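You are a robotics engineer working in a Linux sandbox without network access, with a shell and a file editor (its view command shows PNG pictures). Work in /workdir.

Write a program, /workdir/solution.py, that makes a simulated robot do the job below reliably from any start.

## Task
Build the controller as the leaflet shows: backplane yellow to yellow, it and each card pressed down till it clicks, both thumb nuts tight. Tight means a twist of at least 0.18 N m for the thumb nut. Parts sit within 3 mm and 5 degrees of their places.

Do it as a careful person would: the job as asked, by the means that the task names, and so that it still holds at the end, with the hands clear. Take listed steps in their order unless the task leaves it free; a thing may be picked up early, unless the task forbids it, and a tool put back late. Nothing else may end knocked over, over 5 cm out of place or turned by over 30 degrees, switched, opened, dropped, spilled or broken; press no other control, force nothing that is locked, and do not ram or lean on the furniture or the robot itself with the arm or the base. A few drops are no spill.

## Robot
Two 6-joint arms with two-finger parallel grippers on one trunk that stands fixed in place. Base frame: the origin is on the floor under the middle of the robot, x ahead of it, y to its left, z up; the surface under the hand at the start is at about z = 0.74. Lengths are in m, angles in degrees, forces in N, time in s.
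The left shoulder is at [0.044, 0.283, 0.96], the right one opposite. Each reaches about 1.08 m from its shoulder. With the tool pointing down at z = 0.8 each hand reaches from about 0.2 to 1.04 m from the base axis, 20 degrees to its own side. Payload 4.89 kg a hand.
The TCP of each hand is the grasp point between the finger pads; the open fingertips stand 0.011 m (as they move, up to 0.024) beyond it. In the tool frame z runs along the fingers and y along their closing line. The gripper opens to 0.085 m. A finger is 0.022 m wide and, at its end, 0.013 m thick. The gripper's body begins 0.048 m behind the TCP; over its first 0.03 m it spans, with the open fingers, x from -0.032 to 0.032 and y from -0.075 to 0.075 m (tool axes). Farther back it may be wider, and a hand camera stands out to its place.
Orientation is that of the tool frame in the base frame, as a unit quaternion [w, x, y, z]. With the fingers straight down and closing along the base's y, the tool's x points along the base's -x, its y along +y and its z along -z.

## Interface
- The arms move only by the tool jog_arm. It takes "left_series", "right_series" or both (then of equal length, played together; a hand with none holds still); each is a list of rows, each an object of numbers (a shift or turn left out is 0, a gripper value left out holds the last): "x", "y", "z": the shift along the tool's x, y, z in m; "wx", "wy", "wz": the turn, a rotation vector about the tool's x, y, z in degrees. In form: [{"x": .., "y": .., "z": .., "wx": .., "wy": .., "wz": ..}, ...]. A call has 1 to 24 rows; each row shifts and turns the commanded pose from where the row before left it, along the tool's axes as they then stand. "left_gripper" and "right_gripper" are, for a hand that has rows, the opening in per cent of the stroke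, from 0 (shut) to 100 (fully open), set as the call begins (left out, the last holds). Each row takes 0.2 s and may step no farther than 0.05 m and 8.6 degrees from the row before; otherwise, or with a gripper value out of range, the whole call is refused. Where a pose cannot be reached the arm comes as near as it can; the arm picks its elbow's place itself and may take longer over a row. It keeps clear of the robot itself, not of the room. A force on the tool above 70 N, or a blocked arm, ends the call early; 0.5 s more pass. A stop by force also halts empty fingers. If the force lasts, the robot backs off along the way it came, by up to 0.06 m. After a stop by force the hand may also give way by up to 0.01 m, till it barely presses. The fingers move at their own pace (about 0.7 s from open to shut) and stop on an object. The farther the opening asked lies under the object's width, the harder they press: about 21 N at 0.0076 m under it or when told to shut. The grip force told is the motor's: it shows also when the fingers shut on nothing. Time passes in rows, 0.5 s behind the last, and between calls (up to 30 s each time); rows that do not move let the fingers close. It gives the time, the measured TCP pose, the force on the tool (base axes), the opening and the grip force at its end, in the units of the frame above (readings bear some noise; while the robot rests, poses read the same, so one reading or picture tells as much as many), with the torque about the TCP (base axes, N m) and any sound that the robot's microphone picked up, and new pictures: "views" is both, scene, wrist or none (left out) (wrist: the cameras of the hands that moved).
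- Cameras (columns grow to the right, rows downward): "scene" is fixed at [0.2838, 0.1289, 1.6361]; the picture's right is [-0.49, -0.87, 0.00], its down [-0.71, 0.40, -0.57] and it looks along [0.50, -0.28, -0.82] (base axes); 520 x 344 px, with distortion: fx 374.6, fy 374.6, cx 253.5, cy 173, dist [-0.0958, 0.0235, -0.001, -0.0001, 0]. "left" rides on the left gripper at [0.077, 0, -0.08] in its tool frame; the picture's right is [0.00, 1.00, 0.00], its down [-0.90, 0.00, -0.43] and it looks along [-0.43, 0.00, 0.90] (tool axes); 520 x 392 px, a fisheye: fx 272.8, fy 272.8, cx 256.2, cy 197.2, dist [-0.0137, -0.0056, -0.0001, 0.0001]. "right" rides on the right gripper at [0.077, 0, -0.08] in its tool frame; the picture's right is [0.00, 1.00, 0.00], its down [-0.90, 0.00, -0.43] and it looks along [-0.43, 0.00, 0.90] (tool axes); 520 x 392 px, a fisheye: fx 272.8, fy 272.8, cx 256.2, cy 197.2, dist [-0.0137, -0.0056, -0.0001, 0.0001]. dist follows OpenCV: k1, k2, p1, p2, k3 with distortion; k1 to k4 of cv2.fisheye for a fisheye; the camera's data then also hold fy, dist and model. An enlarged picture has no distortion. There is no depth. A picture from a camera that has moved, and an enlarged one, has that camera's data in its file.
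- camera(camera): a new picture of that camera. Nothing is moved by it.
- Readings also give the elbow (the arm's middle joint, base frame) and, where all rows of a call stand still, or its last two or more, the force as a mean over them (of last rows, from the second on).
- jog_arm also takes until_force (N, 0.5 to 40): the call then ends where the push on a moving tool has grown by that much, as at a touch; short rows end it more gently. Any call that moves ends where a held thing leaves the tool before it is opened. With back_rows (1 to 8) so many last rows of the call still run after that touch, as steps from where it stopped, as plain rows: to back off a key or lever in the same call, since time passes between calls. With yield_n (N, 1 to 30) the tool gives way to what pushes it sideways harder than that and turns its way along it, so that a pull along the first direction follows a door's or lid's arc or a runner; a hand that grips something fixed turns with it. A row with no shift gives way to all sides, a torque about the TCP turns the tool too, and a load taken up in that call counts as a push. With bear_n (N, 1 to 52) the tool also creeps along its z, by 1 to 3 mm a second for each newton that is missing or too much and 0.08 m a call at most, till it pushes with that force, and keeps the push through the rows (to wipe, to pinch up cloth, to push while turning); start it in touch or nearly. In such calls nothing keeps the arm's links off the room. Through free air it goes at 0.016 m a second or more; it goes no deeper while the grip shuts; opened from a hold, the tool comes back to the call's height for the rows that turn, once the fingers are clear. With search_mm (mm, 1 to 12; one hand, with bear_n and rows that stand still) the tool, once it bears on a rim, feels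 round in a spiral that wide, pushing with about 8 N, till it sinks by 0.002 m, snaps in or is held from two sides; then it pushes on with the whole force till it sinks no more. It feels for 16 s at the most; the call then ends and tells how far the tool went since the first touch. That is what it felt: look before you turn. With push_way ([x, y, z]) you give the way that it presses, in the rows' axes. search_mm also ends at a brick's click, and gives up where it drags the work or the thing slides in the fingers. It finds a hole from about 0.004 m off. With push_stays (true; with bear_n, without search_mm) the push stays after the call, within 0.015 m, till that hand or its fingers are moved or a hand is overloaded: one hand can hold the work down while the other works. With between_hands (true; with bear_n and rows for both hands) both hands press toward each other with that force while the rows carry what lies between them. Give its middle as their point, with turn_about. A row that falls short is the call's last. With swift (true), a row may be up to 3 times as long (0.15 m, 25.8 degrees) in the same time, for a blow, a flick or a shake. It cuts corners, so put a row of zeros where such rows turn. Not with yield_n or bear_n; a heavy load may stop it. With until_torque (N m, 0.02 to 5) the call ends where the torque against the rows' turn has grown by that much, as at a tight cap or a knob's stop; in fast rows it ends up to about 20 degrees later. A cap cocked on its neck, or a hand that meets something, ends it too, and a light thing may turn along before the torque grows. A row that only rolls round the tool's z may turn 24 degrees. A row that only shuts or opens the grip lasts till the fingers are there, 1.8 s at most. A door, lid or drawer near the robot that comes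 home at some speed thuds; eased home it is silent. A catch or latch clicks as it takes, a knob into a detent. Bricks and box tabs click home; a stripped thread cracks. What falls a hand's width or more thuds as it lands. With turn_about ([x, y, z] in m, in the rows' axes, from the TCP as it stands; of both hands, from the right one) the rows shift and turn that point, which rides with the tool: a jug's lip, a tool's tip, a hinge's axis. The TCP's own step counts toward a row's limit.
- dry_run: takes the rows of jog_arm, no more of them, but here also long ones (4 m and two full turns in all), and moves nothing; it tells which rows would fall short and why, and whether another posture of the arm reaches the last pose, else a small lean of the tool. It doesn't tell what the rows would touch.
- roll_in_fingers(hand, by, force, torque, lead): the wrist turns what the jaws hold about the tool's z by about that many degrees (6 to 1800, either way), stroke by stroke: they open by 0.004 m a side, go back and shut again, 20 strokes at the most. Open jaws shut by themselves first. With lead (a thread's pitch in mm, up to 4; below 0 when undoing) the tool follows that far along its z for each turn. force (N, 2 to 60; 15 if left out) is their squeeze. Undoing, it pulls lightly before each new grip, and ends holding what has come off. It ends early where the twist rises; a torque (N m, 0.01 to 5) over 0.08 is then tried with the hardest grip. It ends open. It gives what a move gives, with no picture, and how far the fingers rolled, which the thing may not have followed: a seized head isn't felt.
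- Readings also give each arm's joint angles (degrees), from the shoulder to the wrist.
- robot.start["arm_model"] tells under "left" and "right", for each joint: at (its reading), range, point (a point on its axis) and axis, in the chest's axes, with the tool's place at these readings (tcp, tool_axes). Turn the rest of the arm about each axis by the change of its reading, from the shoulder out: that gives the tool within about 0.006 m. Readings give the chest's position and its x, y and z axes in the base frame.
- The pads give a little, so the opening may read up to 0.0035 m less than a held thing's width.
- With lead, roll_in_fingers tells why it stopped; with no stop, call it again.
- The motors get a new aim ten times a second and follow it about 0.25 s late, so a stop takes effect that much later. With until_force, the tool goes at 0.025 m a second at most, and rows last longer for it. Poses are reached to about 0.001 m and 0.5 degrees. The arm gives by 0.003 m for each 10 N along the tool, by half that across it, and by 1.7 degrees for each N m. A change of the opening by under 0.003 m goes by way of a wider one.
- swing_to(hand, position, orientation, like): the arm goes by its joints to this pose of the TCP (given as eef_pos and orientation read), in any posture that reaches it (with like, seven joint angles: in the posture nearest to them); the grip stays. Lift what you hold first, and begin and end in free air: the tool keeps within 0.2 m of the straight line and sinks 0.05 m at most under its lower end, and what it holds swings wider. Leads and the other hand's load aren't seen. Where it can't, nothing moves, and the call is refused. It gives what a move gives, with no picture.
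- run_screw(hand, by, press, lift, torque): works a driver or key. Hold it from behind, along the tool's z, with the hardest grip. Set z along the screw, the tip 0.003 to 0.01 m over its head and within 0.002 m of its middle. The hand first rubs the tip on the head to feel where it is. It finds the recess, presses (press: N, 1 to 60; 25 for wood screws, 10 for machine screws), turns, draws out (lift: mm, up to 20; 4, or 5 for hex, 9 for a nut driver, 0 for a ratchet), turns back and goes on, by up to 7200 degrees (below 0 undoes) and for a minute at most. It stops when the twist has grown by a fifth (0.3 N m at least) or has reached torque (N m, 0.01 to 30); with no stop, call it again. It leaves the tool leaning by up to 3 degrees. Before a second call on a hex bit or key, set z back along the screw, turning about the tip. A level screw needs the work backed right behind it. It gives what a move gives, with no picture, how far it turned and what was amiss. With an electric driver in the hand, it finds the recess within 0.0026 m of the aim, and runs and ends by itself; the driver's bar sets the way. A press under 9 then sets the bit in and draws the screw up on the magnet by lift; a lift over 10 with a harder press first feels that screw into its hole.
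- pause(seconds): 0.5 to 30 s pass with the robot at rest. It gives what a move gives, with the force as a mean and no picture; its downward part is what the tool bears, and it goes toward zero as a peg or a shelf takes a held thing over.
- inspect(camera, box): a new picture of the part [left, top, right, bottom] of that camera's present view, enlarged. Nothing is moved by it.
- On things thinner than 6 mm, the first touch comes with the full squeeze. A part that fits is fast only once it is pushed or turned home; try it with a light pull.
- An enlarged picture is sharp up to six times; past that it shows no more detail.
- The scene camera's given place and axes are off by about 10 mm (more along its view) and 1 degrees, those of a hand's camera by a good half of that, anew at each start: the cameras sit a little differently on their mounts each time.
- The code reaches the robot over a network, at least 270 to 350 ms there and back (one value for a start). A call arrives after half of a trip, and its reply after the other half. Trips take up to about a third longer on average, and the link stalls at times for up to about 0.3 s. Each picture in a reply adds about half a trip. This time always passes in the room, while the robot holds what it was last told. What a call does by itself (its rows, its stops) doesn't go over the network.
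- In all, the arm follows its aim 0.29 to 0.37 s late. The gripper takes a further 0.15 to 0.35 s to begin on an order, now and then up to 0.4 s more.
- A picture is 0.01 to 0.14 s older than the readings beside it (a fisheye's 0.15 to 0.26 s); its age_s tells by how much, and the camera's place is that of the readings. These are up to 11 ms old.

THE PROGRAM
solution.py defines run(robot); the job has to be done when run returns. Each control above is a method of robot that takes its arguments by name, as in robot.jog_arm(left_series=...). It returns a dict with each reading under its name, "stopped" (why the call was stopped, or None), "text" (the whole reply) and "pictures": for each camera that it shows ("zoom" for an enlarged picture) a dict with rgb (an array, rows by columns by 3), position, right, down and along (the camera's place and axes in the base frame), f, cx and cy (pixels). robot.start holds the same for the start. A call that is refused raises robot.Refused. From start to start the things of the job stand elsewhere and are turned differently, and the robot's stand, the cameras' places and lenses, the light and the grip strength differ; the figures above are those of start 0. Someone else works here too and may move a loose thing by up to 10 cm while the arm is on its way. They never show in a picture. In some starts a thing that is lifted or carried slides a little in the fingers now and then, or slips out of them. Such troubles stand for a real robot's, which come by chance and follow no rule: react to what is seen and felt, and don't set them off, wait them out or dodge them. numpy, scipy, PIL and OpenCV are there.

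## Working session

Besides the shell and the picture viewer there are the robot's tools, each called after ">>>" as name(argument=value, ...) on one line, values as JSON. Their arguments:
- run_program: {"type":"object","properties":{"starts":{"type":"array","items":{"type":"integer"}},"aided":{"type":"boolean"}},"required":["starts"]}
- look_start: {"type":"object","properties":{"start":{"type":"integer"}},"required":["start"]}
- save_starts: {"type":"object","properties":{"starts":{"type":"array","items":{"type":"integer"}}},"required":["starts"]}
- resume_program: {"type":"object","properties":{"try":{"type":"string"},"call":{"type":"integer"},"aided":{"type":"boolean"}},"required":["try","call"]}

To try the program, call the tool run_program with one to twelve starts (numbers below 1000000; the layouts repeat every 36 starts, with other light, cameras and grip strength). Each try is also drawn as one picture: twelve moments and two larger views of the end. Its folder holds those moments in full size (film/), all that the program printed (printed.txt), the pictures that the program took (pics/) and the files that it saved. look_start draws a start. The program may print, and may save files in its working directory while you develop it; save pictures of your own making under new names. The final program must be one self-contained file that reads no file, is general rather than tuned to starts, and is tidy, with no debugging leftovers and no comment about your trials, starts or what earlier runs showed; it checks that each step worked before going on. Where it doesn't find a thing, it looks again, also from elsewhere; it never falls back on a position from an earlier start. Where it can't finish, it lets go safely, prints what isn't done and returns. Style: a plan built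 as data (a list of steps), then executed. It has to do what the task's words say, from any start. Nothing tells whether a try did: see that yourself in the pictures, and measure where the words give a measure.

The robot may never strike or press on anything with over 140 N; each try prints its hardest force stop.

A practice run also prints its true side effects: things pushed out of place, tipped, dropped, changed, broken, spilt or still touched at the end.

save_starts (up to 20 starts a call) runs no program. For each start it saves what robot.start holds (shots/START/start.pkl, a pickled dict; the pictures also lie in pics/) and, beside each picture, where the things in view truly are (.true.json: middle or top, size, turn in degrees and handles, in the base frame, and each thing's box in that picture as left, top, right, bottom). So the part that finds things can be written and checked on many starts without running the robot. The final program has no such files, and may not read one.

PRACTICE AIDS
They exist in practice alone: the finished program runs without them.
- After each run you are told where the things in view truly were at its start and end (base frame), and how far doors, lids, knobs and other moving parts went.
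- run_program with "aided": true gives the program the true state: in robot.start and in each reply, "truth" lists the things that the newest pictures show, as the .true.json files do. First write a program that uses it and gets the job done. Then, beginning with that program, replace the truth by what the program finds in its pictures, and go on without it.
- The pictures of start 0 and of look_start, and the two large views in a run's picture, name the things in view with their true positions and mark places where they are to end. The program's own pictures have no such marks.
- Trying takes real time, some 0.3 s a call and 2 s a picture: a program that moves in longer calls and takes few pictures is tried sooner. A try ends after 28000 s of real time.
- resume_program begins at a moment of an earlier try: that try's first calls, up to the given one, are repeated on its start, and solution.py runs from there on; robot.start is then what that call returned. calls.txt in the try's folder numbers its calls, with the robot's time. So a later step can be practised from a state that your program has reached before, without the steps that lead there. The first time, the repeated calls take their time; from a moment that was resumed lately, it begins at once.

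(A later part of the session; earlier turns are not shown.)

>>> run_program(starts=[263,269,270,271,272,273,274,275,276,277,278,279], aided=false)

```text
start 263: the program ran to its end; ended at 1713 s after 583 calls; force stops 0; side effects: none; picture: runs/040_start263/film.png
truly, at the start (base frame, m): card cage middle [0.698, -0.216, 0.799], turned -83.0 degrees; fan cassette middle [0.86, -0.505, 0.792], turned -90.0 degrees; air filter middle [0.86, -0.455, 0.792], turned -90.0 degrees; retaining bar middle [0.899, -0.294, 0.745], turned 116.0 degrees; backplane middle [0.657, -0.476, 0.746], turned 85.0 degrees; red plug-in card middle [0.74, 0.029, 0.788], turned -90.0 degrees; blue plug-in card middle [0.74, 0.134, 0.788], turned -90.0 degrees; white plug-in card middle [0.74, -0.036, 0.788], turned -90.0 degrees; green plug-in card middle [0.74, 0.1, 0.788], turned -90.0 degrees; green plug-in card middle [0.74, -0.002, 0.788], turned -90.0 degrees; yellow plug-in card middle [0.74, 0.064, 0.788], turned -90.0 degrees; thumb nut middle [0.857, 0.191, 0.747], turned 159.0 degrees; thumb nut middle [0.878, -0.095, 0.747], turned -123.0 degrees
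truly, at the end (base frame, m): card cage middle [0.712, -0.301, 0.799], turned -83.0 degrees; fan cassette middle [0.722, -0.378, 0.795], turned -83.0 degrees; air filter middle [0.725, -0.404, 0.795], turned -83.0 degrees; retaining bar middle [0.712, -0.3, 0.847], turned 97.0 degrees; backplane middle [0.709, -0.273, 0.757], turned -83.0 degrees; red plug-in card middle [0.7, -0.206, 0.799], turned -83.0 degrees; blue plug-in card middle [0.703, -0.231, 0.799], turned -83.0 degrees; white plug-in card middle [0.707, -0.259, 0.799], turned -83.0 degrees; green plug-in card middle [0.71, -0.287, 0.799], turned -83.0 degrees; green plug-in card middle [0.714, -0.315, 0.799], turned -83.0 degrees; yellow plug-in card middle [0.718, -0.345, 0.799], turned -83.0 degrees; thumb nut middle [0.697, -0.178, 0.859], turned -160.0 degrees; thumb nut middle [0.728, -0.424, 0.859], turned 44.0 degrees; short blue capsule middle [0.734, 0.75, 0.825], turned 180.0 degrees
Trouble: the part slipped out of the fingers.
Trouble: the part slipped out of the fingers.
The controller is built.

start 269: the program ran to its end; ended at 1282 s after 459 calls; force stops 0; side effects: none; picture: runs/040_start269/film.png
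truly, at the start (base frame, m): card cage middle [0.792, -0.189, 0.799], turned -99.0 degrees; fan cassette middle [0.91, -0.455, 0.792], turned -90.0 degrees; air filter middle [0.91, -0.405, 0.792], turned -90.0 degrees; retaining bar middle [0.931, -0.142, 0.745], turned 83.0 degrees; backplane middle [0.759, -0.533, 0.746], turned -178.0 degrees; red plug-in card middle [0.79, 0.079, 0.788], turned -90.0 degrees; blue plug-in card middle [0.79, 0.184, 0.788], turned -90.0 degrees; white plug-in card middle [0.79, 0.014, 0.788], turned -90.0 degrees; green plug-in card middle [0.79, 0.15, 0.788], turned -90.0 degrees; green plug-in card middle [0.79, 0.048, 0.788], turned -90.0 degrees; yellow plug-in card middle [0.79, 0.114, 0.788], turned -90.0 degrees; thumb nut middle [0.937, 0.179, 0.747], turned -98.0 degrees; thumb nut middle [0.953, -0.311, 0.747], turned -93.0 degrees
truly, at the end (base frame, m): card cage middle [0.792, -0.189, 0.799], turned -99.0 degrees; fan cassette middle [0.779, -0.266, 0.795], turned -99.0 degrees; air filter middle [0.775, -0.292, 0.795], turned -99.0 degrees; retaining bar middle [0.792, -0.188, 0.847], turned 81.0 degrees; backplane middle [0.796, -0.161, 0.757], turned -99.0 degrees; red plug-in card middle [0.807, -0.095, 0.799], turned -99.0 degrees; blue plug-in card middle [0.803, -0.12, 0.799], turned -99.0 degrees; white plug-in card middle [0.798, -0.147, 0.799], turned -99.0 degrees; green plug-in card middle [0.794, -0.175, 0.799], turned -99.0 degrees; green plug-in card middle [0.79, -0.203, 0.799], turned -99.0 degrees; yellow plug-in card middle [0.785, -0.233, 0.799], turned -99.0 degrees; thumb nut middle [0.812, -0.066, 0.859], turned 179.0 degrees; thumb nut middle [0.772, -0.311, 0.859], turned 63.0 degrees
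Trouble: the thumb nut lay elsewhere.
The controller is built.

start 270: the program ran to its end; ended at 1462 s after 512 calls; force stops 0; side effects: none; picture: runs/040_start270/film.png
truly, at the start (base frame, m): card cage middle [0.769, -0.129, 0.799], turned 87.0 degrees; fan cassette middle [0.91, -0.355, 0.792], turned -90.0 degrees; air filter middle [0.91, -0.305, 0.792], turned -90.0 degrees; retaining bar middle [0.915, 0.068, 0.745], turned 88.0 degrees; backplane middle [0.802, -0.49, 0.746], turned 179.0 degrees; red plug-in card middle [0.79, 0.179, 0.788], turned -90.0 degrees; blue plug-in card middle [0.79, 0.284, 0.788], turned -90.0 degrees; white plug-in card middle [0.79, 0.114, 0.788], turned -90.0 degrees; green plug-in card middle [0.79, 0.25, 0.788], turned -90.0 degrees; green plug-in card middle [0.79, 0.148, 0.788], turned -90.0 degrees; yellow plug-in card middle [0.79, 0.214, 0.788], turned -90.0 degrees; thumb nut middle [1.044, 0.209, 0.747], turned -26.0 degrees; thumb nut middle [0.841, 0.365, 0.747], turned -169.0 degrees
truly, at the end (base frame, m): card cage middle [0.767, -0.128, 0.799], turned 87.0 degrees; fan cassette middle [0.771, -0.05, 0.795], turned 87.0 degrees; air filter middle [0.773, -0.024, 0.795], turned 87.0 degrees; retaining bar middle [0.767, -0.128, 0.847], turned 87.0 degrees; backplane middle [0.766, -0.156, 0.757], turned 87.0 degrees; red plug-in card middle [0.762, -0.223, 0.799], turned 87.0 degrees; blue plug-in card middle [0.764, -0.198, 0.799], turned 87.0 degrees; white plug-in card middle [0.765, -0.17, 0.799], turned 87.0 degrees; green plug-in card middle [0.768, -0.115, 0.799], turned 87.0 degrees; green plug-in card middle [0.767, -0.142, 0.799], turned 87.0 degrees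; yellow plug-in card middle [0.77, -0.084, 0.799], turned 87.0 degrees; thumb nut middle [0.774, -0.005, 0.859], turned 112.0 degrees; thumb nut middle [0.761, -0.252, 0.859], turned -108.0 degrees
Trouble: the thumb nut lay elsewhere.
Trouble: the part slipped out of the fingers.
The controller is built.

start 271: the program ran to its end; ended at 89 s after 26 calls; force stops 0; side effects: none; picture: runs/040_start271/film.png
truly, at the start (base frame, m): card cage middle [0.836, -0.055, 0.799], turned -93.0 degrees; fan cassette middle [0.96, -0.355, 0.792], turned -90.0 degrees; air filter middle [0.96, -0.305, 0.792], turned -90.0 degrees; retaining bar middle [0.956, -0.021, 0.745], turned -94.0 degrees; backplane middle [0.815, -0.34, 0.746], turned -106.0 degrees; red plug-in card middle [0.84, 0.179, 0.788], turned -90.0 degrees; blue plug-in card middle [0.84, 0.284, 0.788], turned -90.0 degrees; white plug-in card middle [0.84, 0.114, 0.788], turned -90.0 degrees; green plug-in card middle [0.84, 0.25, 0.788], turned -90.0 degrees; green plug-in card middle [0.84, 0.148, 0.788], turned -90.0 degrees; yellow plug-in card middle [0.84, 0.214, 0.788], turned -90.0 degrees; thumb nut middle [0.754, 0.203, 0.747], turned 145.0 degrees; thumb nut middle [0.944, 0.311, 0.747], turned -34.0 degrees
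truly, at the end (base frame, m): card cage middle [0.836, -0.055, 0.799], turned -93.0 degrees; fan cassette middle [0.96, -0.355, 0.792], turned -90.0 degrees; air filter middle [0.96, -0.305, 0.792], turned -90.0 degrees; retaining bar middle [0.956, -0.021, 0.745], turned -94.0 degrees; backplane middle [0.815, -0.34, 0.746], turned -106.0 degrees; red plug-in card middle [0.84, 0.179, 0.788], turned -90.0 degrees; blue plug-in card middle [0.84, 0.284, 0.788], turned -90.0 degrees; white plug-in card middle [0.84, 0.114, 0.788], turned -90.0 degrees; green plug-in card middle [0.84, 0.25, 0.788], turned -90.0 degrees; green plug-in card middle [0.84, 0.148, 0.788], turned -90.0 degrees; yellow plug-in card middle [0.84, 0.214, 0.788], turned -90.0 degrees; thumb nut middle [0.754, 0.203, 0.747], turned 145.0 degrees; thumb nut middle [0.944, 0.311, 0.747], turned -34.0 degrees
Stopped: can't find the cassette stand.
Not done: backplane, red card, blue card, white card, green card, green card, yellow card, air filter, fan cassette, retaining bar, thumb nut, thumb nut

start 272: the program ran to its end; ended at 1374 s after 469 calls; force stops 0; side effects: none; picture: runs/040_start272/film.png
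truly, at the start (base frame, m): card cage middle [0.841, -0.15, 0.799], turned -90.0 degrees; fan cassette middle [0.96, -0.455, 0.792], turned -90.0 degrees; air filter middle [0.96, -0.405, 0.792], turned -90.0 degrees; retaining bar middle [1.005, -0.097, 0.745], turned -72.0 degrees; backplane middle [0.772, -0.473, 0.746], turned 97.0 degrees; red plug-in card middle [0.84, 0.079, 0.788], turned -90.0 degrees; blue plug-in card middle [0.84, 0.184, 0.788], turned -90.0 degrees; white plug-in card middle [0.84, 0.014, 0.788], turned -90.0 degrees; green plug-in card middle [0.84, 0.15, 0.788], turned -90.0 degrees; green plug-in card middle [0.84, 0.048, 0.788], turned -90.0 degrees; yellow plug-in card middle [0.84, 0.114, 0.788], turned -90.0 degrees; thumb nut middle [0.743, -0.025, 0.747], turned 54.0 degrees; thumb nut middle [0.748, -0.166, 0.747], turned 85.0 degrees
truly, at the end (base frame, m): card cage middle [0.781, -0.151, 0.799], turned -90.0 degrees; fan cassette middle [0.781, -0.229, 0.795], turned -90.0 degrees; air filter middle [0.781, -0.255, 0.795], turned -90.0 degrees; retaining bar middle [0.78, -0.151, 0.847], turned -90.0 degrees; backplane middle [0.78, -0.123, 0.757], turned -90.0 degrees; red plug-in card middle [0.78, -0.056, 0.799], turned -90.0 degrees; blue plug-in card middle [0.78, -0.081, 0.799], turned -90.0 degrees; white plug-in card middle [0.78, -0.109, 0.799], turned -90.0 degrees; green plug-in card middle [0.78, -0.137, 0.799], turned -90.0 degrees; green plug-in card middle [0.781, -0.165, 0.799], turned -90.0 degrees; yellow plug-in card middle [0.781, -0.195, 0.799], turned -90.0 degrees; thumb nut middle [0.781, -0.275, 0.859], turned -161.0 degrees; thumb nut middle [0.78, -0.027, 0.859], turned -90.0 degrees
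The controller is built.

start 273: the program ran to its end; ended at 1320 s after 443 calls; force stops 0; side effects: none; picture: runs/040_start273/film.png
truly, at the start (base frame, m): card cage middle [0.792, -0.243, 0.799], turned -82.0 degrees; fan cassette middle [0.91, -0.505, 0.792], turned -90.0 degrees; air filter middle [0.91, -0.455, 0.792], turned -90.0 degrees; retaining bar middle [0.895, -0.214, 0.745], turned -91.0 degrees; backplane middle [0.823, -0.63, 0.746], turned 32.0 degrees; red plug-in card middle [0.79, 0.029, 0.788], turned -90.0 degrees; blue plug-in card middle [0.79, 0.134, 0.788], turned -90.0 degrees; white plug-in card middle [0.79, -0.036, 0.788], turned -90.0 degrees; green plug-in card middle [0.79, 0.1, 0.788], turned -90.0 degrees; green plug-in card middle [0.79, -0.002, 0.788], turned -90.0 degrees; yellow plug-in card middle [0.79, 0.064, 0.788], turned -90.0 degrees; thumb nut middle [0.966, -0.084, 0.747], turned -46.0 degrees; thumb nut middle [0.952, 0.033, 0.747], turned 163.0 degrees
truly, at the end (base frame, m): card cage middle [0.773, -0.244, 0.799], turned -83.0 degrees; fan cassette middle [0.782, -0.322, 0.795], turned -83.0 degrees; air filter middle [0.785, -0.348, 0.795], turned -83.0 degrees; retaining bar middle [0.772, -0.245, 0.847], turned 97.0 degrees; backplane middle [0.769, -0.216, 0.757], turned -83.0 degrees; red plug-in card middle [0.761, -0.15, 0.799], turned -83.0 degrees; blue plug-in card middle [0.764, -0.175, 0.799], turned -83.0 degrees; white plug-in card middle [0.768, -0.203, 0.799], turned -83.0 degrees; green plug-in card middle [0.771, -0.23, 0.799], turned -83.0 degrees; green plug-in card middle [0.774, -0.258, 0.799], turned -83.0 degrees; yellow plug-in card middle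 [0.778, -0.288, 0.799], turned -83.0 degrees; thumb nut middle [0.787, -0.367, 0.859], turned 126.0 degrees; thumb nut middle [0.758, -0.121, 0.859], turned -64.0 degrees; short blue capsule middle [0.784, 0.75, 0.825], turned 180.0 degrees
Trouble: the part slipped out of the fingers.
The controller is built.

start 274: the program ran to its end; ended at 1106 s after 359 calls; force stops 0; side effects: none; picture: runs/040_start274/film.png
truly, at the start (base frame, m): card cage middle [0.75, -0.199, 0.799], turned -80.0 degrees; fan cassette middle [0.86, -0.455, 0.792], turned -90.0 degrees; air filter middle [0.86, -0.405, 0.792], turned -90.0 degrees; retaining bar middle [0.81, -0.028, 0.745], turned 180.0 degrees; backplane middle [0.688, -0.517, 0.746], turned 38.0 degrees; red plug-in card middle [0.74, 0.079, 0.788], turned -90.0 degrees; blue plug-in card middle [0.74, 0.184, 0.788], turned -90.0 degrees; white plug-in card middle [0.74, 0.014, 0.788], turned -90.0 degrees; green plug-in card middle [0.74, 0.15, 0.788], turned -90.0 degrees; green plug-in card middle [0.74, 0.048, 0.788], turned -90.0 degrees; yellow plug-in card middle [0.74, 0.114, 0.788], turned -90.0 degrees; thumb nut middle [0.933, -0.283, 0.747], turned 131.0 degrees; thumb nut middle [0.89, 0.097, 0.747], turned -166.0 degrees
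truly, at the end (base frame, m): card cage middle [0.75, -0.196, 0.799], turned -80.0 degrees; fan cassette middle [0.764, -0.273, 0.795], turned -80.0 degrees; air filter middle [0.768, -0.298, 0.795], turned -80.0 degrees; retaining bar middle [0.749, -0.197, 0.847], turned -80.0 degrees; backplane middle [0.745, -0.169, 0.757], turned -80.0 degrees; red plug-in card middle [0.733, -0.103, 0.799], turned -80.0 degrees; blue plug-in card middle [0.738, -0.128, 0.799], turned -80.0 degrees; white plug-in card middle [0.742, -0.155, 0.799], turned -80.0 degrees; green plug-in card middle [0.747, -0.183, 0.799], turned -80.0 degrees; green plug-in card middle [0.752, -0.21, 0.799], turned -80.0 degrees; yellow plug-in card middle [0.757, -0.24, 0.799], turned -80.0 degrees; thumb nut middle [0.771, -0.319, 0.859], turned -33.0 degrees; thumb nut middle [0.728, -0.074, 0.859], turned -13.0 degrees; short blue capsule middle [0.734, 0.8, 0.825], turned 180.0 degrees
Trouble: the thumb nut lay elsewhere.
The controller is built.

start 275: the program ran to its end; ended at 1280 s after 442 calls; force stops 0; side effects: none; picture: runs/040_start275/film.png
truly, at the start (base frame, m): card cage middle [0.802, -0.073, 0.799], turned -87.0 degrees; fan cassette middle [0.91, -0.355, 0.792], turned -90.0 degrees; air filter middle [0.91, -0.305, 0.792], turned -90.0 degrees; retaining bar middle [0.91, -0.142, 0.745], turned -86.0 degrees; backplane middle [0.726, -0.434, 0.746], turned -76.0 degrees; red plug-in card middle [0.79, 0.179, 0.788], turned -90.0 degrees; blue plug-in card middle [0.79, 0.284, 0.788], turned -90.0 degrees; white plug-in card middle [0.79, 0.114, 0.788], turned -90.0 degrees; green plug-in card middle [0.79, 0.25, 0.788], turned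 -90.0 degrees; green plug-in card middle [0.79, 0.148, 0.788], turned -90.0 degrees; yellow plug-in card middle [0.79, 0.214, 0.788], turned -90.0 degrees; thumb nut middle [1.01, 0.007, 0.747], turned -101.0 degrees; thumb nut middle [0.92, 0.146, 0.747], turned -141.0 degrees
truly, at the end (base frame, m): card cage middle [0.78, -0.072, 0.799], turned -87.0 degrees; fan cassette middle [0.784, -0.15, 0.795], turned -87.0 degrees; air filter middle [0.786, -0.176, 0.795], turned -87.0 degrees; retaining bar middle [0.78, -0.071, 0.847], turned -87.0 degrees; backplane middle [0.779, -0.044, 0.757], turned -87.0 degrees; red plug-in card middle [0.775, 0.023, 0.799], turned -87.0 degrees; blue plug-in card middle [0.777, -0.002, 0.799], turned -87.0 degrees; white plug-in card middle [0.778, -0.03, 0.799], turned -87.0 degrees; green plug-in card middle [0.781, -0.086, 0.799], turned -87.0 degrees; green plug-in card middle [0.78, -0.058, 0.799], turned -87.0 degrees; yellow plug-in card middle [0.783, -0.116, 0.799], turned -87.0 degrees; thumb nut middle [0.787, -0.196, 0.859], turned 48.0 degrees; thumb nut middle [0.774, 0.052, 0.859], turned 36.0 degrees
Trouble: the retaining bar lay elsewhere.
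The controller is built.

start 276: the program ran to its end; ended at 1454 s after 471 calls; force stops 0; side effects: none; picture: runs/040_start276/film.png
truly, at the start (base frame, m): card cage middle [0.709, -0.234, 0.799], turned 105.0 degrees; fan cassette middle [0.86, -0.455, 0.792], turned -90.0 degrees; air filter middle [0.86, -0.405, 0.792], turned -90.0 degrees; retaining bar middle [0.88, -0.212, 0.745], turned -97.0 degrees; backplane middle [0.704, -0.501, 0.746], turned -69.0 degrees; red plug-in card middle [0.74, 0.079, 0.788], turned -90.0 degrees; blue plug-in card middle [0.74, 0.184, 0.788], turned -90.0 degrees; white plug-in card middle [0.74, 0.014, 0.788], turned -90.0 degrees; green plug-in card middle [0.74, 0.15, 0.788], turned -90.0 degrees; green plug-in card middle [0.74, 0.048, 0.788], turned -90.0 degrees; yellow plug-in card middle [0.74, 0.114, 0.788], turned -90.0 degrees; thumb nut middle [0.941, -0.108, 0.747], turned 167.0 degrees; thumb nut middle [0.947, -0.277, 0.747], turned -106.0 degrees
truly, at the end (base frame, m): card cage middle [0.709, -0.233, 0.799], turned 105.0 degrees; fan cassette middle [0.689, -0.158, 0.795], turned 105.0 degrees; air filter middle [0.682, -0.133, 0.795], turned 105.0 degrees; retaining bar middle [0.71, -0.233, 0.847], turned 105.0 degrees; backplane middle [0.716, -0.26, 0.757], turned 105.0 degrees; red plug-in card middle [0.734, -0.325, 0.799], turned 105.0 degrees; blue plug-in card middle [0.727, -0.301, 0.799], turned 105.0 degrees; white plug-in card middle [0.72, -0.274, 0.799], turned 105.0 degrees; green plug-in card middle [0.713, -0.247, 0.799], turned 105.0 degrees; green plug-in card middle [0.705, -0.22, 0.799], turned 105.0 degrees; yellow plug-in card middle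 [0.698, -0.19, 0.799], turned 105.0 degrees; thumb nut middle [0.677, -0.114, 0.859], turned -38.0 degrees; thumb nut middle [0.741, -0.353, 0.859], turned 37.0 degrees; short blue capsule middle [0.734, 0.8, 0.825], turned -180.0 degrees
Trouble: the part slipped out of the fingers.
Trouble: the part slipped out of the fingers.
Trouble: the part slipped out of the fingers.
Trouble: the thumb nut lay elsewhere.
The controller is built.

start 277: the program ran to its end; ended at 1412 s after 481 calls; force stops 0; side effects: none; picture: runs/040_start277/film.png
truly, at the start (base frame, m): card cage middle [0.707, -0.12, 0.799], turned 95.0 degrees; fan cassette middle [0.86, -0.405, 0.792], turned -90.0 degrees; air filter middle [0.86, -0.355, 0.792], turned -90.0 degrees; retaining bar middle [0.955, -0.186, 0.745], turned 103.0 degrees; backplane middle [0.713, -0.398, 0.746], turned -60.0 degrees; red plug-in card middle [0.74, 0.129, 0.788], turned -90.0 degrees; blue plug-in card middle [0.74, 0.234, 0.788], turned -90.0 degrees; white plug-in card middle [0.74, 0.064, 0.788], turned -90.0 degrees; green plug-in card middle [0.74, 0.2, 0.788], turned -90.0 degrees; green plug-in card middle [0.74, 0.098, 0.788], turned -90.0 degrees; yellow plug-in card middle [0.74, 0.164, 0.788], turned -90.0 degrees; thumb nut middle [0.868, 0.014, 0.747], turned 128.0 degrees; thumb nut middle [0.848, 0.214, 0.747], turned -89.0 degrees
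truly, at the end (base frame, m): card cage middle [0.706, -0.12, 0.799], turned 95.0 degrees; fan cassette middle [0.698, -0.042, 0.795], turned 95.0 degrees; air filter middle [0.697, -0.016, 0.795], turned 95.0 degrees; retaining bar middle [0.705, -0.121, 0.847], turned -85.0 degrees; backplane middle [0.708, -0.148, 0.757], turned 95.0 degrees; red plug-in card middle [0.714, -0.215, 0.799], turned 95.0 degrees; blue plug-in card middle [0.712, -0.19, 0.799], turned 95.0 degrees; white plug-in card middle [0.709, -0.162, 0.799], turned 95.0 degrees; green plug-in card middle [0.704, -0.106, 0.799], turned 95.0 degrees; green plug-in card middle [0.707, -0.134, 0.799], turned 95.0 degrees; yellow plug-in card middle [0.702, -0.076, 0.799], turned 95.0 degrees; thumb nut middle [0.717, -0.244, 0.859], turned -125.0 degrees; thumb nut middle [0.694, 0.003, 0.859], turned 38.0 degrees
Trouble: the thumb nut lay elsewhere.
The controller is built.

start 278: the program ran to its end; ended at 1196 s after 418 calls; force stops 0; side effects: none; picture: runs/040_start278/film.png
truly, at the start (base frame, m): card cage middle [0.809, -0.283, 0.799], turned -108.0 degrees; fan cassette middle [0.91, -0.555, 0.792], turned -90.0 degrees; air filter middle [0.91, -0.505, 0.792], turned -90.0 degrees; retaining bar middle [0.95, -0.226, 0.745], turned -84.0 degrees; backplane middle [0.764, -0.538, 0.746], turned 83.0 degrees; red plug-in card middle [0.79, -0.021, 0.788], turned -90.0 degrees; blue plug-in card middle [0.79, 0.084, 0.788], turned -90.0 degrees; white plug-in card middle [0.79, -0.086, 0.788], turned -90.0 degrees; green plug-in card middle [0.79, 0.05, 0.788], turned -90.0 degrees; green plug-in card middle [0.79, -0.052, 0.788], turned -90.0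 degrees; yellow plug-in card middle [0.79, 0.014, 0.788], turned -90.0 degrees; thumb nut middle [0.986, 0.016, 0.747], turned 170.0 degrees; thumb nut middle [0.946, 0.106, 0.747], turned 22.0 degrees
truly, at the end (base frame, m): card cage middle [0.807, -0.282, 0.799], turned -108.0 degrees; fan cassette middle [0.782, -0.356, 0.795], turned -108.0 degrees; air filter middle [0.774, -0.381, 0.795], turned -108.0 degrees; retaining bar middle [0.805, -0.282, 0.847], turned -108.0 degrees; backplane middle [0.815, -0.255, 0.757], turned -108.0 degrees; red plug-in card middle [0.836, -0.191, 0.799], turned -108.0 degrees; blue plug-in card middle [0.828, -0.215, 0.799], turned -108.0 degrees; white plug-in card middle [0.82, -0.242, 0.799], turned -108.0 degrees; green plug-in card middle [0.811, -0.269, 0.799], turned -108.0 degrees; green plug-in card middle [0.802, -0.295, 0.799], turned -108.0 degrees; yellow plug-in card middle [0.793, -0.324, 0.799], turned -108.0 degrees; thumb nut middle [0.768, -0.4, 0.859], turned -40.0 degrees; thumb nut middle [0.845, -0.164, 0.859], turned 141.0 degrees; short blue capsule middle [0.784, 0.7, 0.825], turned 180.0 degrees
The controller is built.

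start 279: the program ran to its end; ended at 1213 s after 394 calls; force stops 0; side effects: none; picture: runs/040_start279/film.png
truly, at the start (base frame, m): card cage middle [0.747, -0.254, 0.799], turned -92.0 degrees; fan cassette middle [0.86, -0.505, 0.792], turned -90.0 degrees; air filter middle [0.86, -0.455, 0.792], turned -90.0 degrees; retaining bar middle [0.888, -0.122, 0.745], turned -96.0 degrees; backplane middle [0.704, -0.514, 0.746], turned 88.0 degrees; red plug-in card middle [0.74, 0.029, 0.788], turned -90.0 degrees; blue plug-in card middle [0.74, 0.134, 0.788], turned -90.0 degrees; white plug-in card middle [0.74, -0.036, 0.788], turned -90.0 degrees; green plug-in card middle [0.74, 0.1, 0.788], turned -90.0 degrees; green plug-in card middle [0.74, -0.002, 0.788], turned -90.0 degrees; yellow plug-in card middle [0.74, 0.064, 0.788], turned -90.0 degrees; thumb nut middle [0.643, 0.171, 0.747], turned 91.0 degrees; thumb nut middle [0.888, 0.174, 0.747], turned -33.0 degrees
truly, at the end (base frame, m): card cage middle [0.746, -0.254, 0.799], turned -92.0 degrees; fan cassette middle [0.743, -0.332, 0.795], turned -92.0 degrees; air filter middle [0.743, -0.358, 0.795], turned -92.0 degrees; retaining bar middle [0.745, -0.253, 0.847], turned -92.0 degrees; backplane middle [0.747, -0.226, 0.757], turned -92.0 degrees; red plug-in card middle [0.749, -0.159, 0.799], turned -92.0 degrees; blue plug-in card middle [0.748, -0.184, 0.799], turned -92.0 degrees; white plug-in card middle [0.747, -0.212, 0.799], turned -92.0 degrees; green plug-in card middle [0.747, -0.24, 0.799], turned -92.0 degrees; green plug-in card middle [0.746, -0.268, 0.799], turned -92.0 degrees; yellow plug-in card middle [0.745, -0.299, 0.799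], turned -92.0 degrees; thumb nut middle [0.75, -0.13, 0.859], turned -124.0 degrees; thumb nut middle [0.742, -0.378, 0.859], turned 71.0 degrees; short blue capsule middle [0.734, 0.75, 0.825], turned -180.0 degrees
Trouble: the part slipped out of the fingers.
The controller is built.
```

```bash
cd /workdir; ls runs/040_start271/pics | grep png | tr '\n' ' '; python3 tools/mont.py v/a.png 3 0.85 $(ls runs/040_start271/pics/*_{right,left}.png | grep -v 000_ | sort); cat src/d_fitting.py
```

```text
000_left.png 000_right.png 000_scene.png 002_zoom.png 006_zoom.png 008_right.png 011_right.png 015_left.png 017_left.png 020_left.png 022_left.png 026_right.png 029_right.png 031_right.png 

# ---------------------------------------------------------------- fitting shapes to pictures

VIEW_DOUBT = (0.5, 0.5, 0.5, 0.1, 0.1, 0.1)
HUES = {"red": (0, 14), "orange": (22, 9), "yellow": (46, 13), "green": (143, 25), "blue": (230, 20)}


class View:
    """A picture of a hand camera, with the pose that the tool had: as commanded, unless it was read well off that."""

    def __init__(self, arm, picture):
        read = pose(*np.multiply(picture["position"], 1000))
        read[:3, :3] = np.transpose([picture["right"], picture["down"], picture["along"]])
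        error = offset(arm.T, read @ inv(MOUNT))
        share = norm(error[:3]) ** 2 / (norm(error[:3]) ** 2 + 1.6 ** 2)
        self.arm, self.opening = arm, arm.width
        self.tool = nudged(arm.T, error * np.repeat([share, 0.8], 3))
        self.f, self.centre = picture["f"], np.array([picture["cx"], picture["cy"]])
        self.lens = picture.get("dist") if picture.get("model") == "fisheye" else None
        self.rgb = cv2.GaussianBlur(picture["rgb"].astype(np.float32), (0, 0), 0.7)
        self.tones = 16 * np.sqrt(self.rgb + 4)

    @property
    def camera(self):
        return self.tool @ self.arm.mount

    def frame_of(self, thing):
        """The thing's pose in the camera's frame."""
        return inv(self.arm.mount) @ thing.pose if thing.holder is self.arm else inv(self.camera) @ thing.place

    def project(self, points):
        flat = points[..., :2] / np.maximum(points[..., 2:], 1e-3)
        if self.lens is not None:
            radius = np.maximum(np.linalg.norm(flat, axis=-1, keepdims=True), 1e-9)
            angle = np.arctan(radius)
            flat = flat / radius * angle * np.polyval(np.r_[self.lens[::-1], 1], angle ** 2)
        return flat * self.f + self.centre

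    def within(self, pixels, margin=3):
        inside = ((pixels > margin) & (pixels < np.array(self.rgb.shape[1::-1]) - 1 - margin)).all(-1)
        return inside if self.lens is None else inside & (np.linalg.norm(pixels - self.centre, axis=-1) < 270)

    def clear(self, points, things):
        """Which of the points (camera frame) neither the things nor the hand hide."""
        seen = ~hidden(apply(self.arm.mount, points), self.arm.mount[:3, 3], hand_in_view(self.opening))
        for thing in things:
            back = inv(self.frame_of(thing))
            local = apply(back, points)
            behind = seen & hidden(local, back[:3, 3], thing.shape.bounds[None])
            if behind.any():
                seen[behind] = ~hidden(local[behind], back[:3, 3], thing.shape.boxes)
        return seen

    def shows(self, points, things):
        """The pixels of the points (camera frame), and which of them are in sight."""
        pixels = self.project(points)
        seen = self.within(pixels)
        seen[seen] = self.clear(points[seen], things)
        return pixels, seen

    def likeness(self, colour):
        """How much each pixel has that colour, from 0 to 1, judged against the table's. Glare makes a hue vague."""
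        hue, tint, light = cv2.split(cv2.cvtColor(self.rgb / self.arm.table_colour, cv2.COLOR_RGB2HSV))
        if colour in HUES:
            (middle, width), glare = HUES[colour], ramp(self.rgb[..., :2].min(2), 225, 245)
            return np.exp(-(wrap(hue - middle) / (width + 26 * glare)) ** 2) * ramp(tint, 0.08, 0.3)
        grey = ramp(tint, 0.3, 0.15)
        if colour == "dark":
            return grey * ramp(light, 0.75, 0.55)
        if colour == "white":
            return grey * ramp(light, 0.85, 1.15)
        spread = np.abs(light - cv2.blur(light, (3, 3))) if colour == "even" else cv2.blur(
            np.abs(light - cv2.blur(light, (5, 5))), (3, 3))
        even = ramp(spread, 0.04, 0.01) * ramp(light, 0.5, 0.7)
        return even * (grey if colour == "even" else ramp(tint, 0.1, 0.05))


def ramp(value, zero, one):
    return np.clip((value - zero) / (one - zero), 0, 1)


def disc(size):
    return cv2.getStructuringElement(cv2.MORPH_ELLIPSE, (round(size) | 1,) * 2)


def sample(image, pixels):
    grid = np.ascontiguousarray(pixels, np.float32).reshape(len(pixels), -1, 2)
    return cv2.remap(image, grid, None, cv2.INTER_LINEAR, borderMode=cv2.BORDER_REPLICATE).reshape(
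        pixels.shape[:-1] + image.shape[2:])


class Trace:
    """The pieces of edge that a view shows of a thing and of what it holds, and the picture's edges beside each."""

    def __init__(self, view, thing, things, reach):
        self.view, self.thing, self.frame = view, thing, view.frame_of(thing) @ thing.pivot
        riders = [apply(rider.pose, rider.shape.pieces) for rider in things if rider.holder is thing]
        ends = apply(view.frame_of(thing), np.concatenate([thing.shape.pieces] + riders))
        pixels = view.project(ends)
        run = pixels[:, 1] - pixels[:, 0]
        shown = view.within(pixels).all(1) & (np.linalg.norm(run, axis=1) > 2)
        if thing.shape is not PADS:
            shown[shown] = view.clear(ends[shown].reshape(-1, 3), things).reshape(-1, 2).all(1)
        self.count = int(shown.sum())
        if not self.count:
            return
        self.points, pixels, run = ends[shown].mean(1), pixels[shown], run[shown]
        normal = run[:, ::-1] * [-1, 1] / np.linalg.norm(run, axis=1, keepdims=True)
        middle = view.project(self.points)
        self.slope = np.stack([((view.project(self.points + 0.01 * axis) - middle) * normal).sum(1) / 0.01
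                               for axis in np.eye(3)], 1)
        self.worth = np.ones(self.count)
        if thing.holder is view.arm and thing.shape is not PADS:
            # An edge that is seen nearly from the pads' plane tells nothing of a slide along them.
            own = self.slope @ self.frame[:3, :3]
            own *= np.abs(own) > 0.14 * lengths(own)[:, None]
            self.slope, self.worth = own @ self.frame[:3, :3].T, np.where(own[:, ::2].any(1), 1, 0.3)
        beside = np.arange(-reach - 1.0, reach + 1.1, 0.5)
        strip = (middle[:, None, None] + run[:, None, None] * np.linspace(-0.5, 0.5, 7)[:, None, None]
                 + normal[:, None, None] * beside[:, None])
        profile = sample(view.tones, strip).mean(1)
        steep = np.linalg.norm(profile[:, 2:] - profile[:, :-2], axis=2)
        before, here, after = steep[:, :-2], steep[:, 1:-1], steep[:, 2:]
        self.strength = np.minimum(here / 14, 1) * ((here >= before) & (here > after) & (here > 2.5))
        self.beside = beside[2:-2] + np.clip(0.25 * (before - after) / np.minimum(before - 2 * here + after, -1e-6),
                                             -0.25, 0.25)
        self.reach = reach

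    def lever(self, frame):
        """Pixels that each piece moves for a twist of its thing in that frame (given in the camera's)."""
        slope = self.slope @ frame[:3, :3]
        return np.c_[slope, np.radians(np.cross(apply(inv(frame), self.points), slope))]

    def nearest(self):
        """How far beside each piece its edge lies, and how plain that is."""
        best = (np.sqrt(self.strength) * np.exp(-2 * (self.beside / self.reach) ** 2)).argmax(1)
        rows = np.arange(self.count)
        return self.beside[rows, best], self.strength[rows, best]

    def votes(self, twists):
        """How many pieces meet an edge after each of these twists of the thing."""
        echo = cv2.GaussianBlur(self.strength.astype(np.float32), (0, 0), 2.5, sigmaY=0.01)
        echo = np.pad(echo - echo.mean(1, keepdims=True), ((0, 0), (1, 1)))
        shifts = (twists @ self.lever(self.frame).T).astype(np.float32)
        columns = np.clip(np.rint(2 * shifts + echo.shape[1] // 2), 0, echo.shape[1] - 1).astype(np.int16)
        return echo[np.arange(self.count), columns].sum(1)


def traces_of(views, wanted, things, reach):
    traces = [Trace(view, thing, things, reach) for view in views for thing in wanted]
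    return [trace for trace in traces if trace.count]


def sweep(view, thing, things, spans, count=1):
    """Poses of the thing, within spans about its pivot, at which many of its edges meet the picture's."""
    spans = np.array(spans, float)
    probe = Trace(view, thing, things, 1)
    if not probe.count:
        return [thing.pose]
    pixels = np.abs(probe.lever(probe.frame))[probe.worth == probe.worth.max()] * spans
    steps = np.minimum(np.ceil(np.percentile(pixels, 75, axis=0) / 1.5), 15).astype(int)
    grid = np.array(list(itertools.product(*(np.arange(-n, n + 1) for n in steps))))
    shares = grid / np.maximum(steps, 1)
    trace = Trace(view, thing, things, int(min(np.percentile(pixels.sum(1), 90), 70)) + 3)
    votes = trace.votes(shares * spans)
    votes, poses = votes - 0.03 * votes.max() * (shares ** 2).sum(1), []
    for _ in range(count):
        best = votes.argmax()
        poses.append(thing.twisted(spans * shares[best]))
        votes[np.abs(grid - grid[best]).max(1) < 3] = -np.inf
    return poses


def fit(views, wanted, things, reaches=(5, 4, 3, 2, 2), mount_doubt=None):
    """Moves the wanted things, each within its doubt, till their edges lie on those of the views.

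    With mount_doubt the camera's mount and the views' poses are fitted too.
    """
    doubts = list(wanted.values())
    if mount_doubt is not None:
        doubts += [VIEW_DOUBT] * len(views) + [mount_doubt]
    prior = np.diag(np.maximum(np.concatenate(doubts), 1e-4) ** -2.0)
    moved = np.zeros(len(prior))
    for reach in reaches:
        traces = traces_of(views, wanted, things, reach)
        if not traces:
            return
        blocks = []
        for trace in traces:
            block = np.zeros((trace.count, len(doubts), 6))
            block[:, list(wanted).index(trace.thing)] = trace.lever(trace.frame)
            if mount_doubt is not None:
                block[:, -1] = -trace.lever(np.eye(4))
                if trace.thing.holder is not trace.view.arm:
                    block[:, len(wanted) + views.index(trace.view)] = -trace.lever(inv(trace.view.arm.mount))
            blocks.append(block.reshape(trace.count, -1))
        J = np.concatenate(blocks)
        gaps, trust = np.concatenate([trace.nearest() for trace in traces], axis=1)
        step = np.zeros(len(prior))
        for _ in range(6):
            weighted = J.T * trust / (1 + ((gaps - J @ step) / (0.22 * reach)) ** 2)
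            step = np.linalg.solve(weighted @ J + prior, weighted @ gaps - prior @ moved)
        moved += step
        changes = step.reshape(-1, 6)
        for thing, change in zip(wanted, changes):
            thing.pose = thing.twisted(change)
        if mount_doubt is not None:
            for view, change in zip(views, changes[len(wanted):]):
                view.tool = view.tool @ twist(change)
            views[0].arm.mount = views[0].arm.mount @ twist(changes[-1])


def support(views, thing, things):
    """The share of the thing's edges in view that lie on edges of the pictures."""
    found = [(*trace.nearest(), trace.worth, lengths(trace.slope)) for trace in traces_of(views, [thing], things, 3)]
    gaps, trust, worth, scale = np.concatenate(found + [[[0], [0], [2], [0]]], axis=1)
    return float(np.average((np.abs(gaps) < np.clip(0.35 * scale, 1.2, 2)) * np.minimum(2 * trust, 1), weights=worth))


def best_fit(view, thing, things, rivals, doubt, handicap):
    """Fits the thing from its pose and from the rival ones, and keeps what the view supports best."""
    trials = []
    for thing.pose in [thing.pose] + rivals:
        fit([view], {thing: doubt}, things, (7, 5, 4, 3, 2, 2))
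        trials.append((support([view], thing, things) - handicap * bool(trials), thing.pose))
    thing.pose = max(trials, key=lambda trial: trial[0])[1]


def match(view, thing, things, spans, doubt):
    """Moves the thing to the pose within the spans that the view supports best."""
    best_fit(view, thing, things, sweep(view, thing, things, spans, 4), doubt, 0.02)


def match_held(view, part, things):
    """Finds how a part lies in the fingers. Where the view tells little of that, only a few slides are tried."""
    eye = inv(view.frame_of(part))[:3, 3] - part.shape.middle
    if part.shape is NUT or part.step.drop and abs(eye[0]) < norm(eye) / 2:
        slides = pose(*view.tool[2, :3] * (-6, 0, -6)), pose(x=3), pose(x=-3)
        best_fit(view, part, things, [slide @ part.pose for slide in slides], (2, 0.3, 0.7, 0.2, 1, 0.2), 0.06)
    else:
        match(view, part, things, (5, 0, 7, 0, 6, 0), (2, 0.3, 2, 0.25, 1.5, 0.25))


def colour_match(views, thing, things, default=0):
    """How well the thing's coloured spots agree with the views, by the worst colour in sight; else the default."""
    matches = []
    for colour, points in thing.shape.colours.items():
        values = []
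        for view in views:
            pixels, seen = view.shows(apply(view.frame_of(thing), points), things)
            values += list(sample(view.likeness(colour), pixels[:, None])[seen, 0])
        if values:
            matches.append(np.mean(values))
    return float(min(matches, default=default))


def recognised(views, thing, things, least=0.5):
    return support(views, thing, things) > least and colour_match(views, thing, things, 1) > 0.12


def pierced(views, bar, things):
    """Whether the bar's holes, if they are in sight, are darker than the metal beside them."""
    contrasts = {}
    for view, x in itertools.product(views, (-STUD, STUD)):
        points = spots((0.88 * x, 0.92 * x), [0], 9.7) + spots((x - 1.5, x, x + 1.5), (-1.5, 0, 1.5), 9.7)
        pixels, seen = view.shows(apply(view.frame_of(bar), points), things)
        light = sample(view.rgb, pixels[:, None]).sum((1, 2))
        if seen.all():
            contrasts[x] = max(contrasts.get(x, 0), 1 - light[2:].min() / light[:2].mean())
    return sum(contrasts.values()) >= 0.17 * len(contrasts)


def calibrate(view):
    """Finds where the camera sits on its hand from a view of the open fingers. Tells how well that went."""
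    arm = view.arm
    pads = Thing("pads", PADS, np.eye(4), arm)
    trials = []
    for depth in range(-20, 21, 4):
        arm.mount = MOUNT @ pose(z=depth)
        arm.mount = inv(sweep(view, pads, [], (10, 10, 0, 0, 0, 0))[0]) @ arm.mount
        fit([view], {pads: np.zeros(6)}, [], (8, 6, 4, 3, 2, 2), mount_doubt=(3, 3, 3, 0.7, 0.7, 0.7))
        trials.append((support([view], pads, []), arm.mount))
    share, arm.mount = max(trials, key=lambda trial: trial[0])
    return share


# ---------------------------------------------------------------- searching the table

CELL = 3.0
BENCH = np.stack(np.meshgrid(np.arange(480, 1170, CELL), np.arange(-840, 480, CELL), indexing="ij"), -1)


def bench_map(views, things, height, feature):
    """A feature of the views, laid on the level plane at that height and averaged. It is 0 where none sees."""
    points = np.dstack([BENCH, np.full(BENCH.shape[:2], TABLE + height)])
    total = weights = 0
    for view in views:
        local = apply(inv(view.camera), points)
        coarse = local[1::3, 1::3]
        seen = view.shows(coarse.reshape(-1, 3), things)[1].reshape(coarse.shape[:2])
        weight = cv2.resize(seen.astype(np.float32), BENCH.shape[1::-1]) ** 2 / (local ** 2).sum(2) ** 2
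        total, weights = total + weight * feature(view, view.project(local)), weights + weight
    return total / np.maximum(weights, 1e-20)


def edge_feature(view, pixels):
    """Edges as complex numbers: their plainness, turned by twice their direction."""
    tones = sample(view.tones, pixels)
    square = ((cv2.Sobel(tones, -1, 0, 1) + 1j * cv2.Sobel(tones, -1, 1, 0)) ** 2).mean(2)
    return -square / (np.abs(square) + 40 ** 2)


def seen_from_above(shape):
    """The middles and directions of a shape's level edges that show from above, grouped by height."""
    pieces = shape.pieces[np.abs(shape.pieces[:, 0, 2] - shape.pieces[:, 1, 2]) < 0.1]
    pieces = pieces[~hidden(pieces.mean(1) + [0, 0, 0.3], np.array([0, 0, 1e6]), shape.boxes * [1.001, 1.001, 1])]
    pieces = pieces[::max(1, len(pieces) // 120)]
    middles, runs = pieces.mean(1), pieces[:, 1] - pieces[:, 0]
    return middles, np.exp(2j * np.arctan2(runs[:, 1], runs[:, 0]))


def search(views, shape, things, count):
    """Likely poses of a shape that stands on the table, the best first."""
    middles, directions = seen_from_above(shape)
    levels = np.round(middles[:, 2] / 5) * 5
    edges = {level: bench_map(views, things, level, edge_feature) for level in set(levels)}
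    margin = 50
    edges = {level: [np.pad(cv2.GaussianBlur(part.astype(np.float32), (0, 0), 0.7), margin)
                     for part in (image.real, image.imag)] for level, image in edges.items()}
    layers = []
    for colour, points in shape.colours.items():
        image = bench_map(views, things, points[0, 2], lambda view, pixels: sample(view.likeness(colour), pixels))
        layers.append((np.pad(image.astype(np.float32), margin), points, 0.5 / len(points) / len(shape.colours)))
    rows, columns = BENCH.shape[:2]
    best, best_yaw = np.zeros((rows, columns), np.float32), np.zeros((rows, columns))
    for yaw in np.arange(0, 360, 360 if shape is NUT else 2.5):
        score = np.zeros((rows, columns), np.float32)

        def add(image, point, weight):
            i, j = np.rint(apply(pose(yaw=yaw), point)[:2] / CELL).astype(int) + margin
            cv2.scaleAdd(image[i:i + rows, j:j + columns], weight, score, score)

        for middle, level, direction in zip(middles, levels, directions * np.exp(2j * np.radians(yaw))):
            add(edges[level][0], middle, direction.real / len(middles))
            add(edges[level][1], middle, direction.imag / len(middles))
        for image, points, weight in layers:
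            for point in points:
                add(image, point, weight)
        best_yaw[score > best], best = yaw, np.maximum(best, score)
    poses = []
    for _ in range(count):
        cell = np.unravel_index(best.argmax(), best.shape)
        poses.append((float(best[cell]), pose(*BENCH[cell], TABLE, best_yaw[cell])))
        best[np.linalg.norm(BENCH - BENCH[cell], axis=2) < 25] = 0
    return poses


def table_colour(views):
    """The colour of the table, which fills most of the bench."""
    points = np.c_[BENCH[70:160:3, ::3].reshape(-1, 2), np.full(BENCH[70:160:3, ::3].size // 2, TABLE)]
    colours = []
    for view in views:
        pixels, seen = view.shows(apply(inv(view.camera), points), [])
        colours.append(sample(view.rgb, pixels[seen][:, None])[:, 0])
    return np.median(np.concatenate(colours), axis=0)
```

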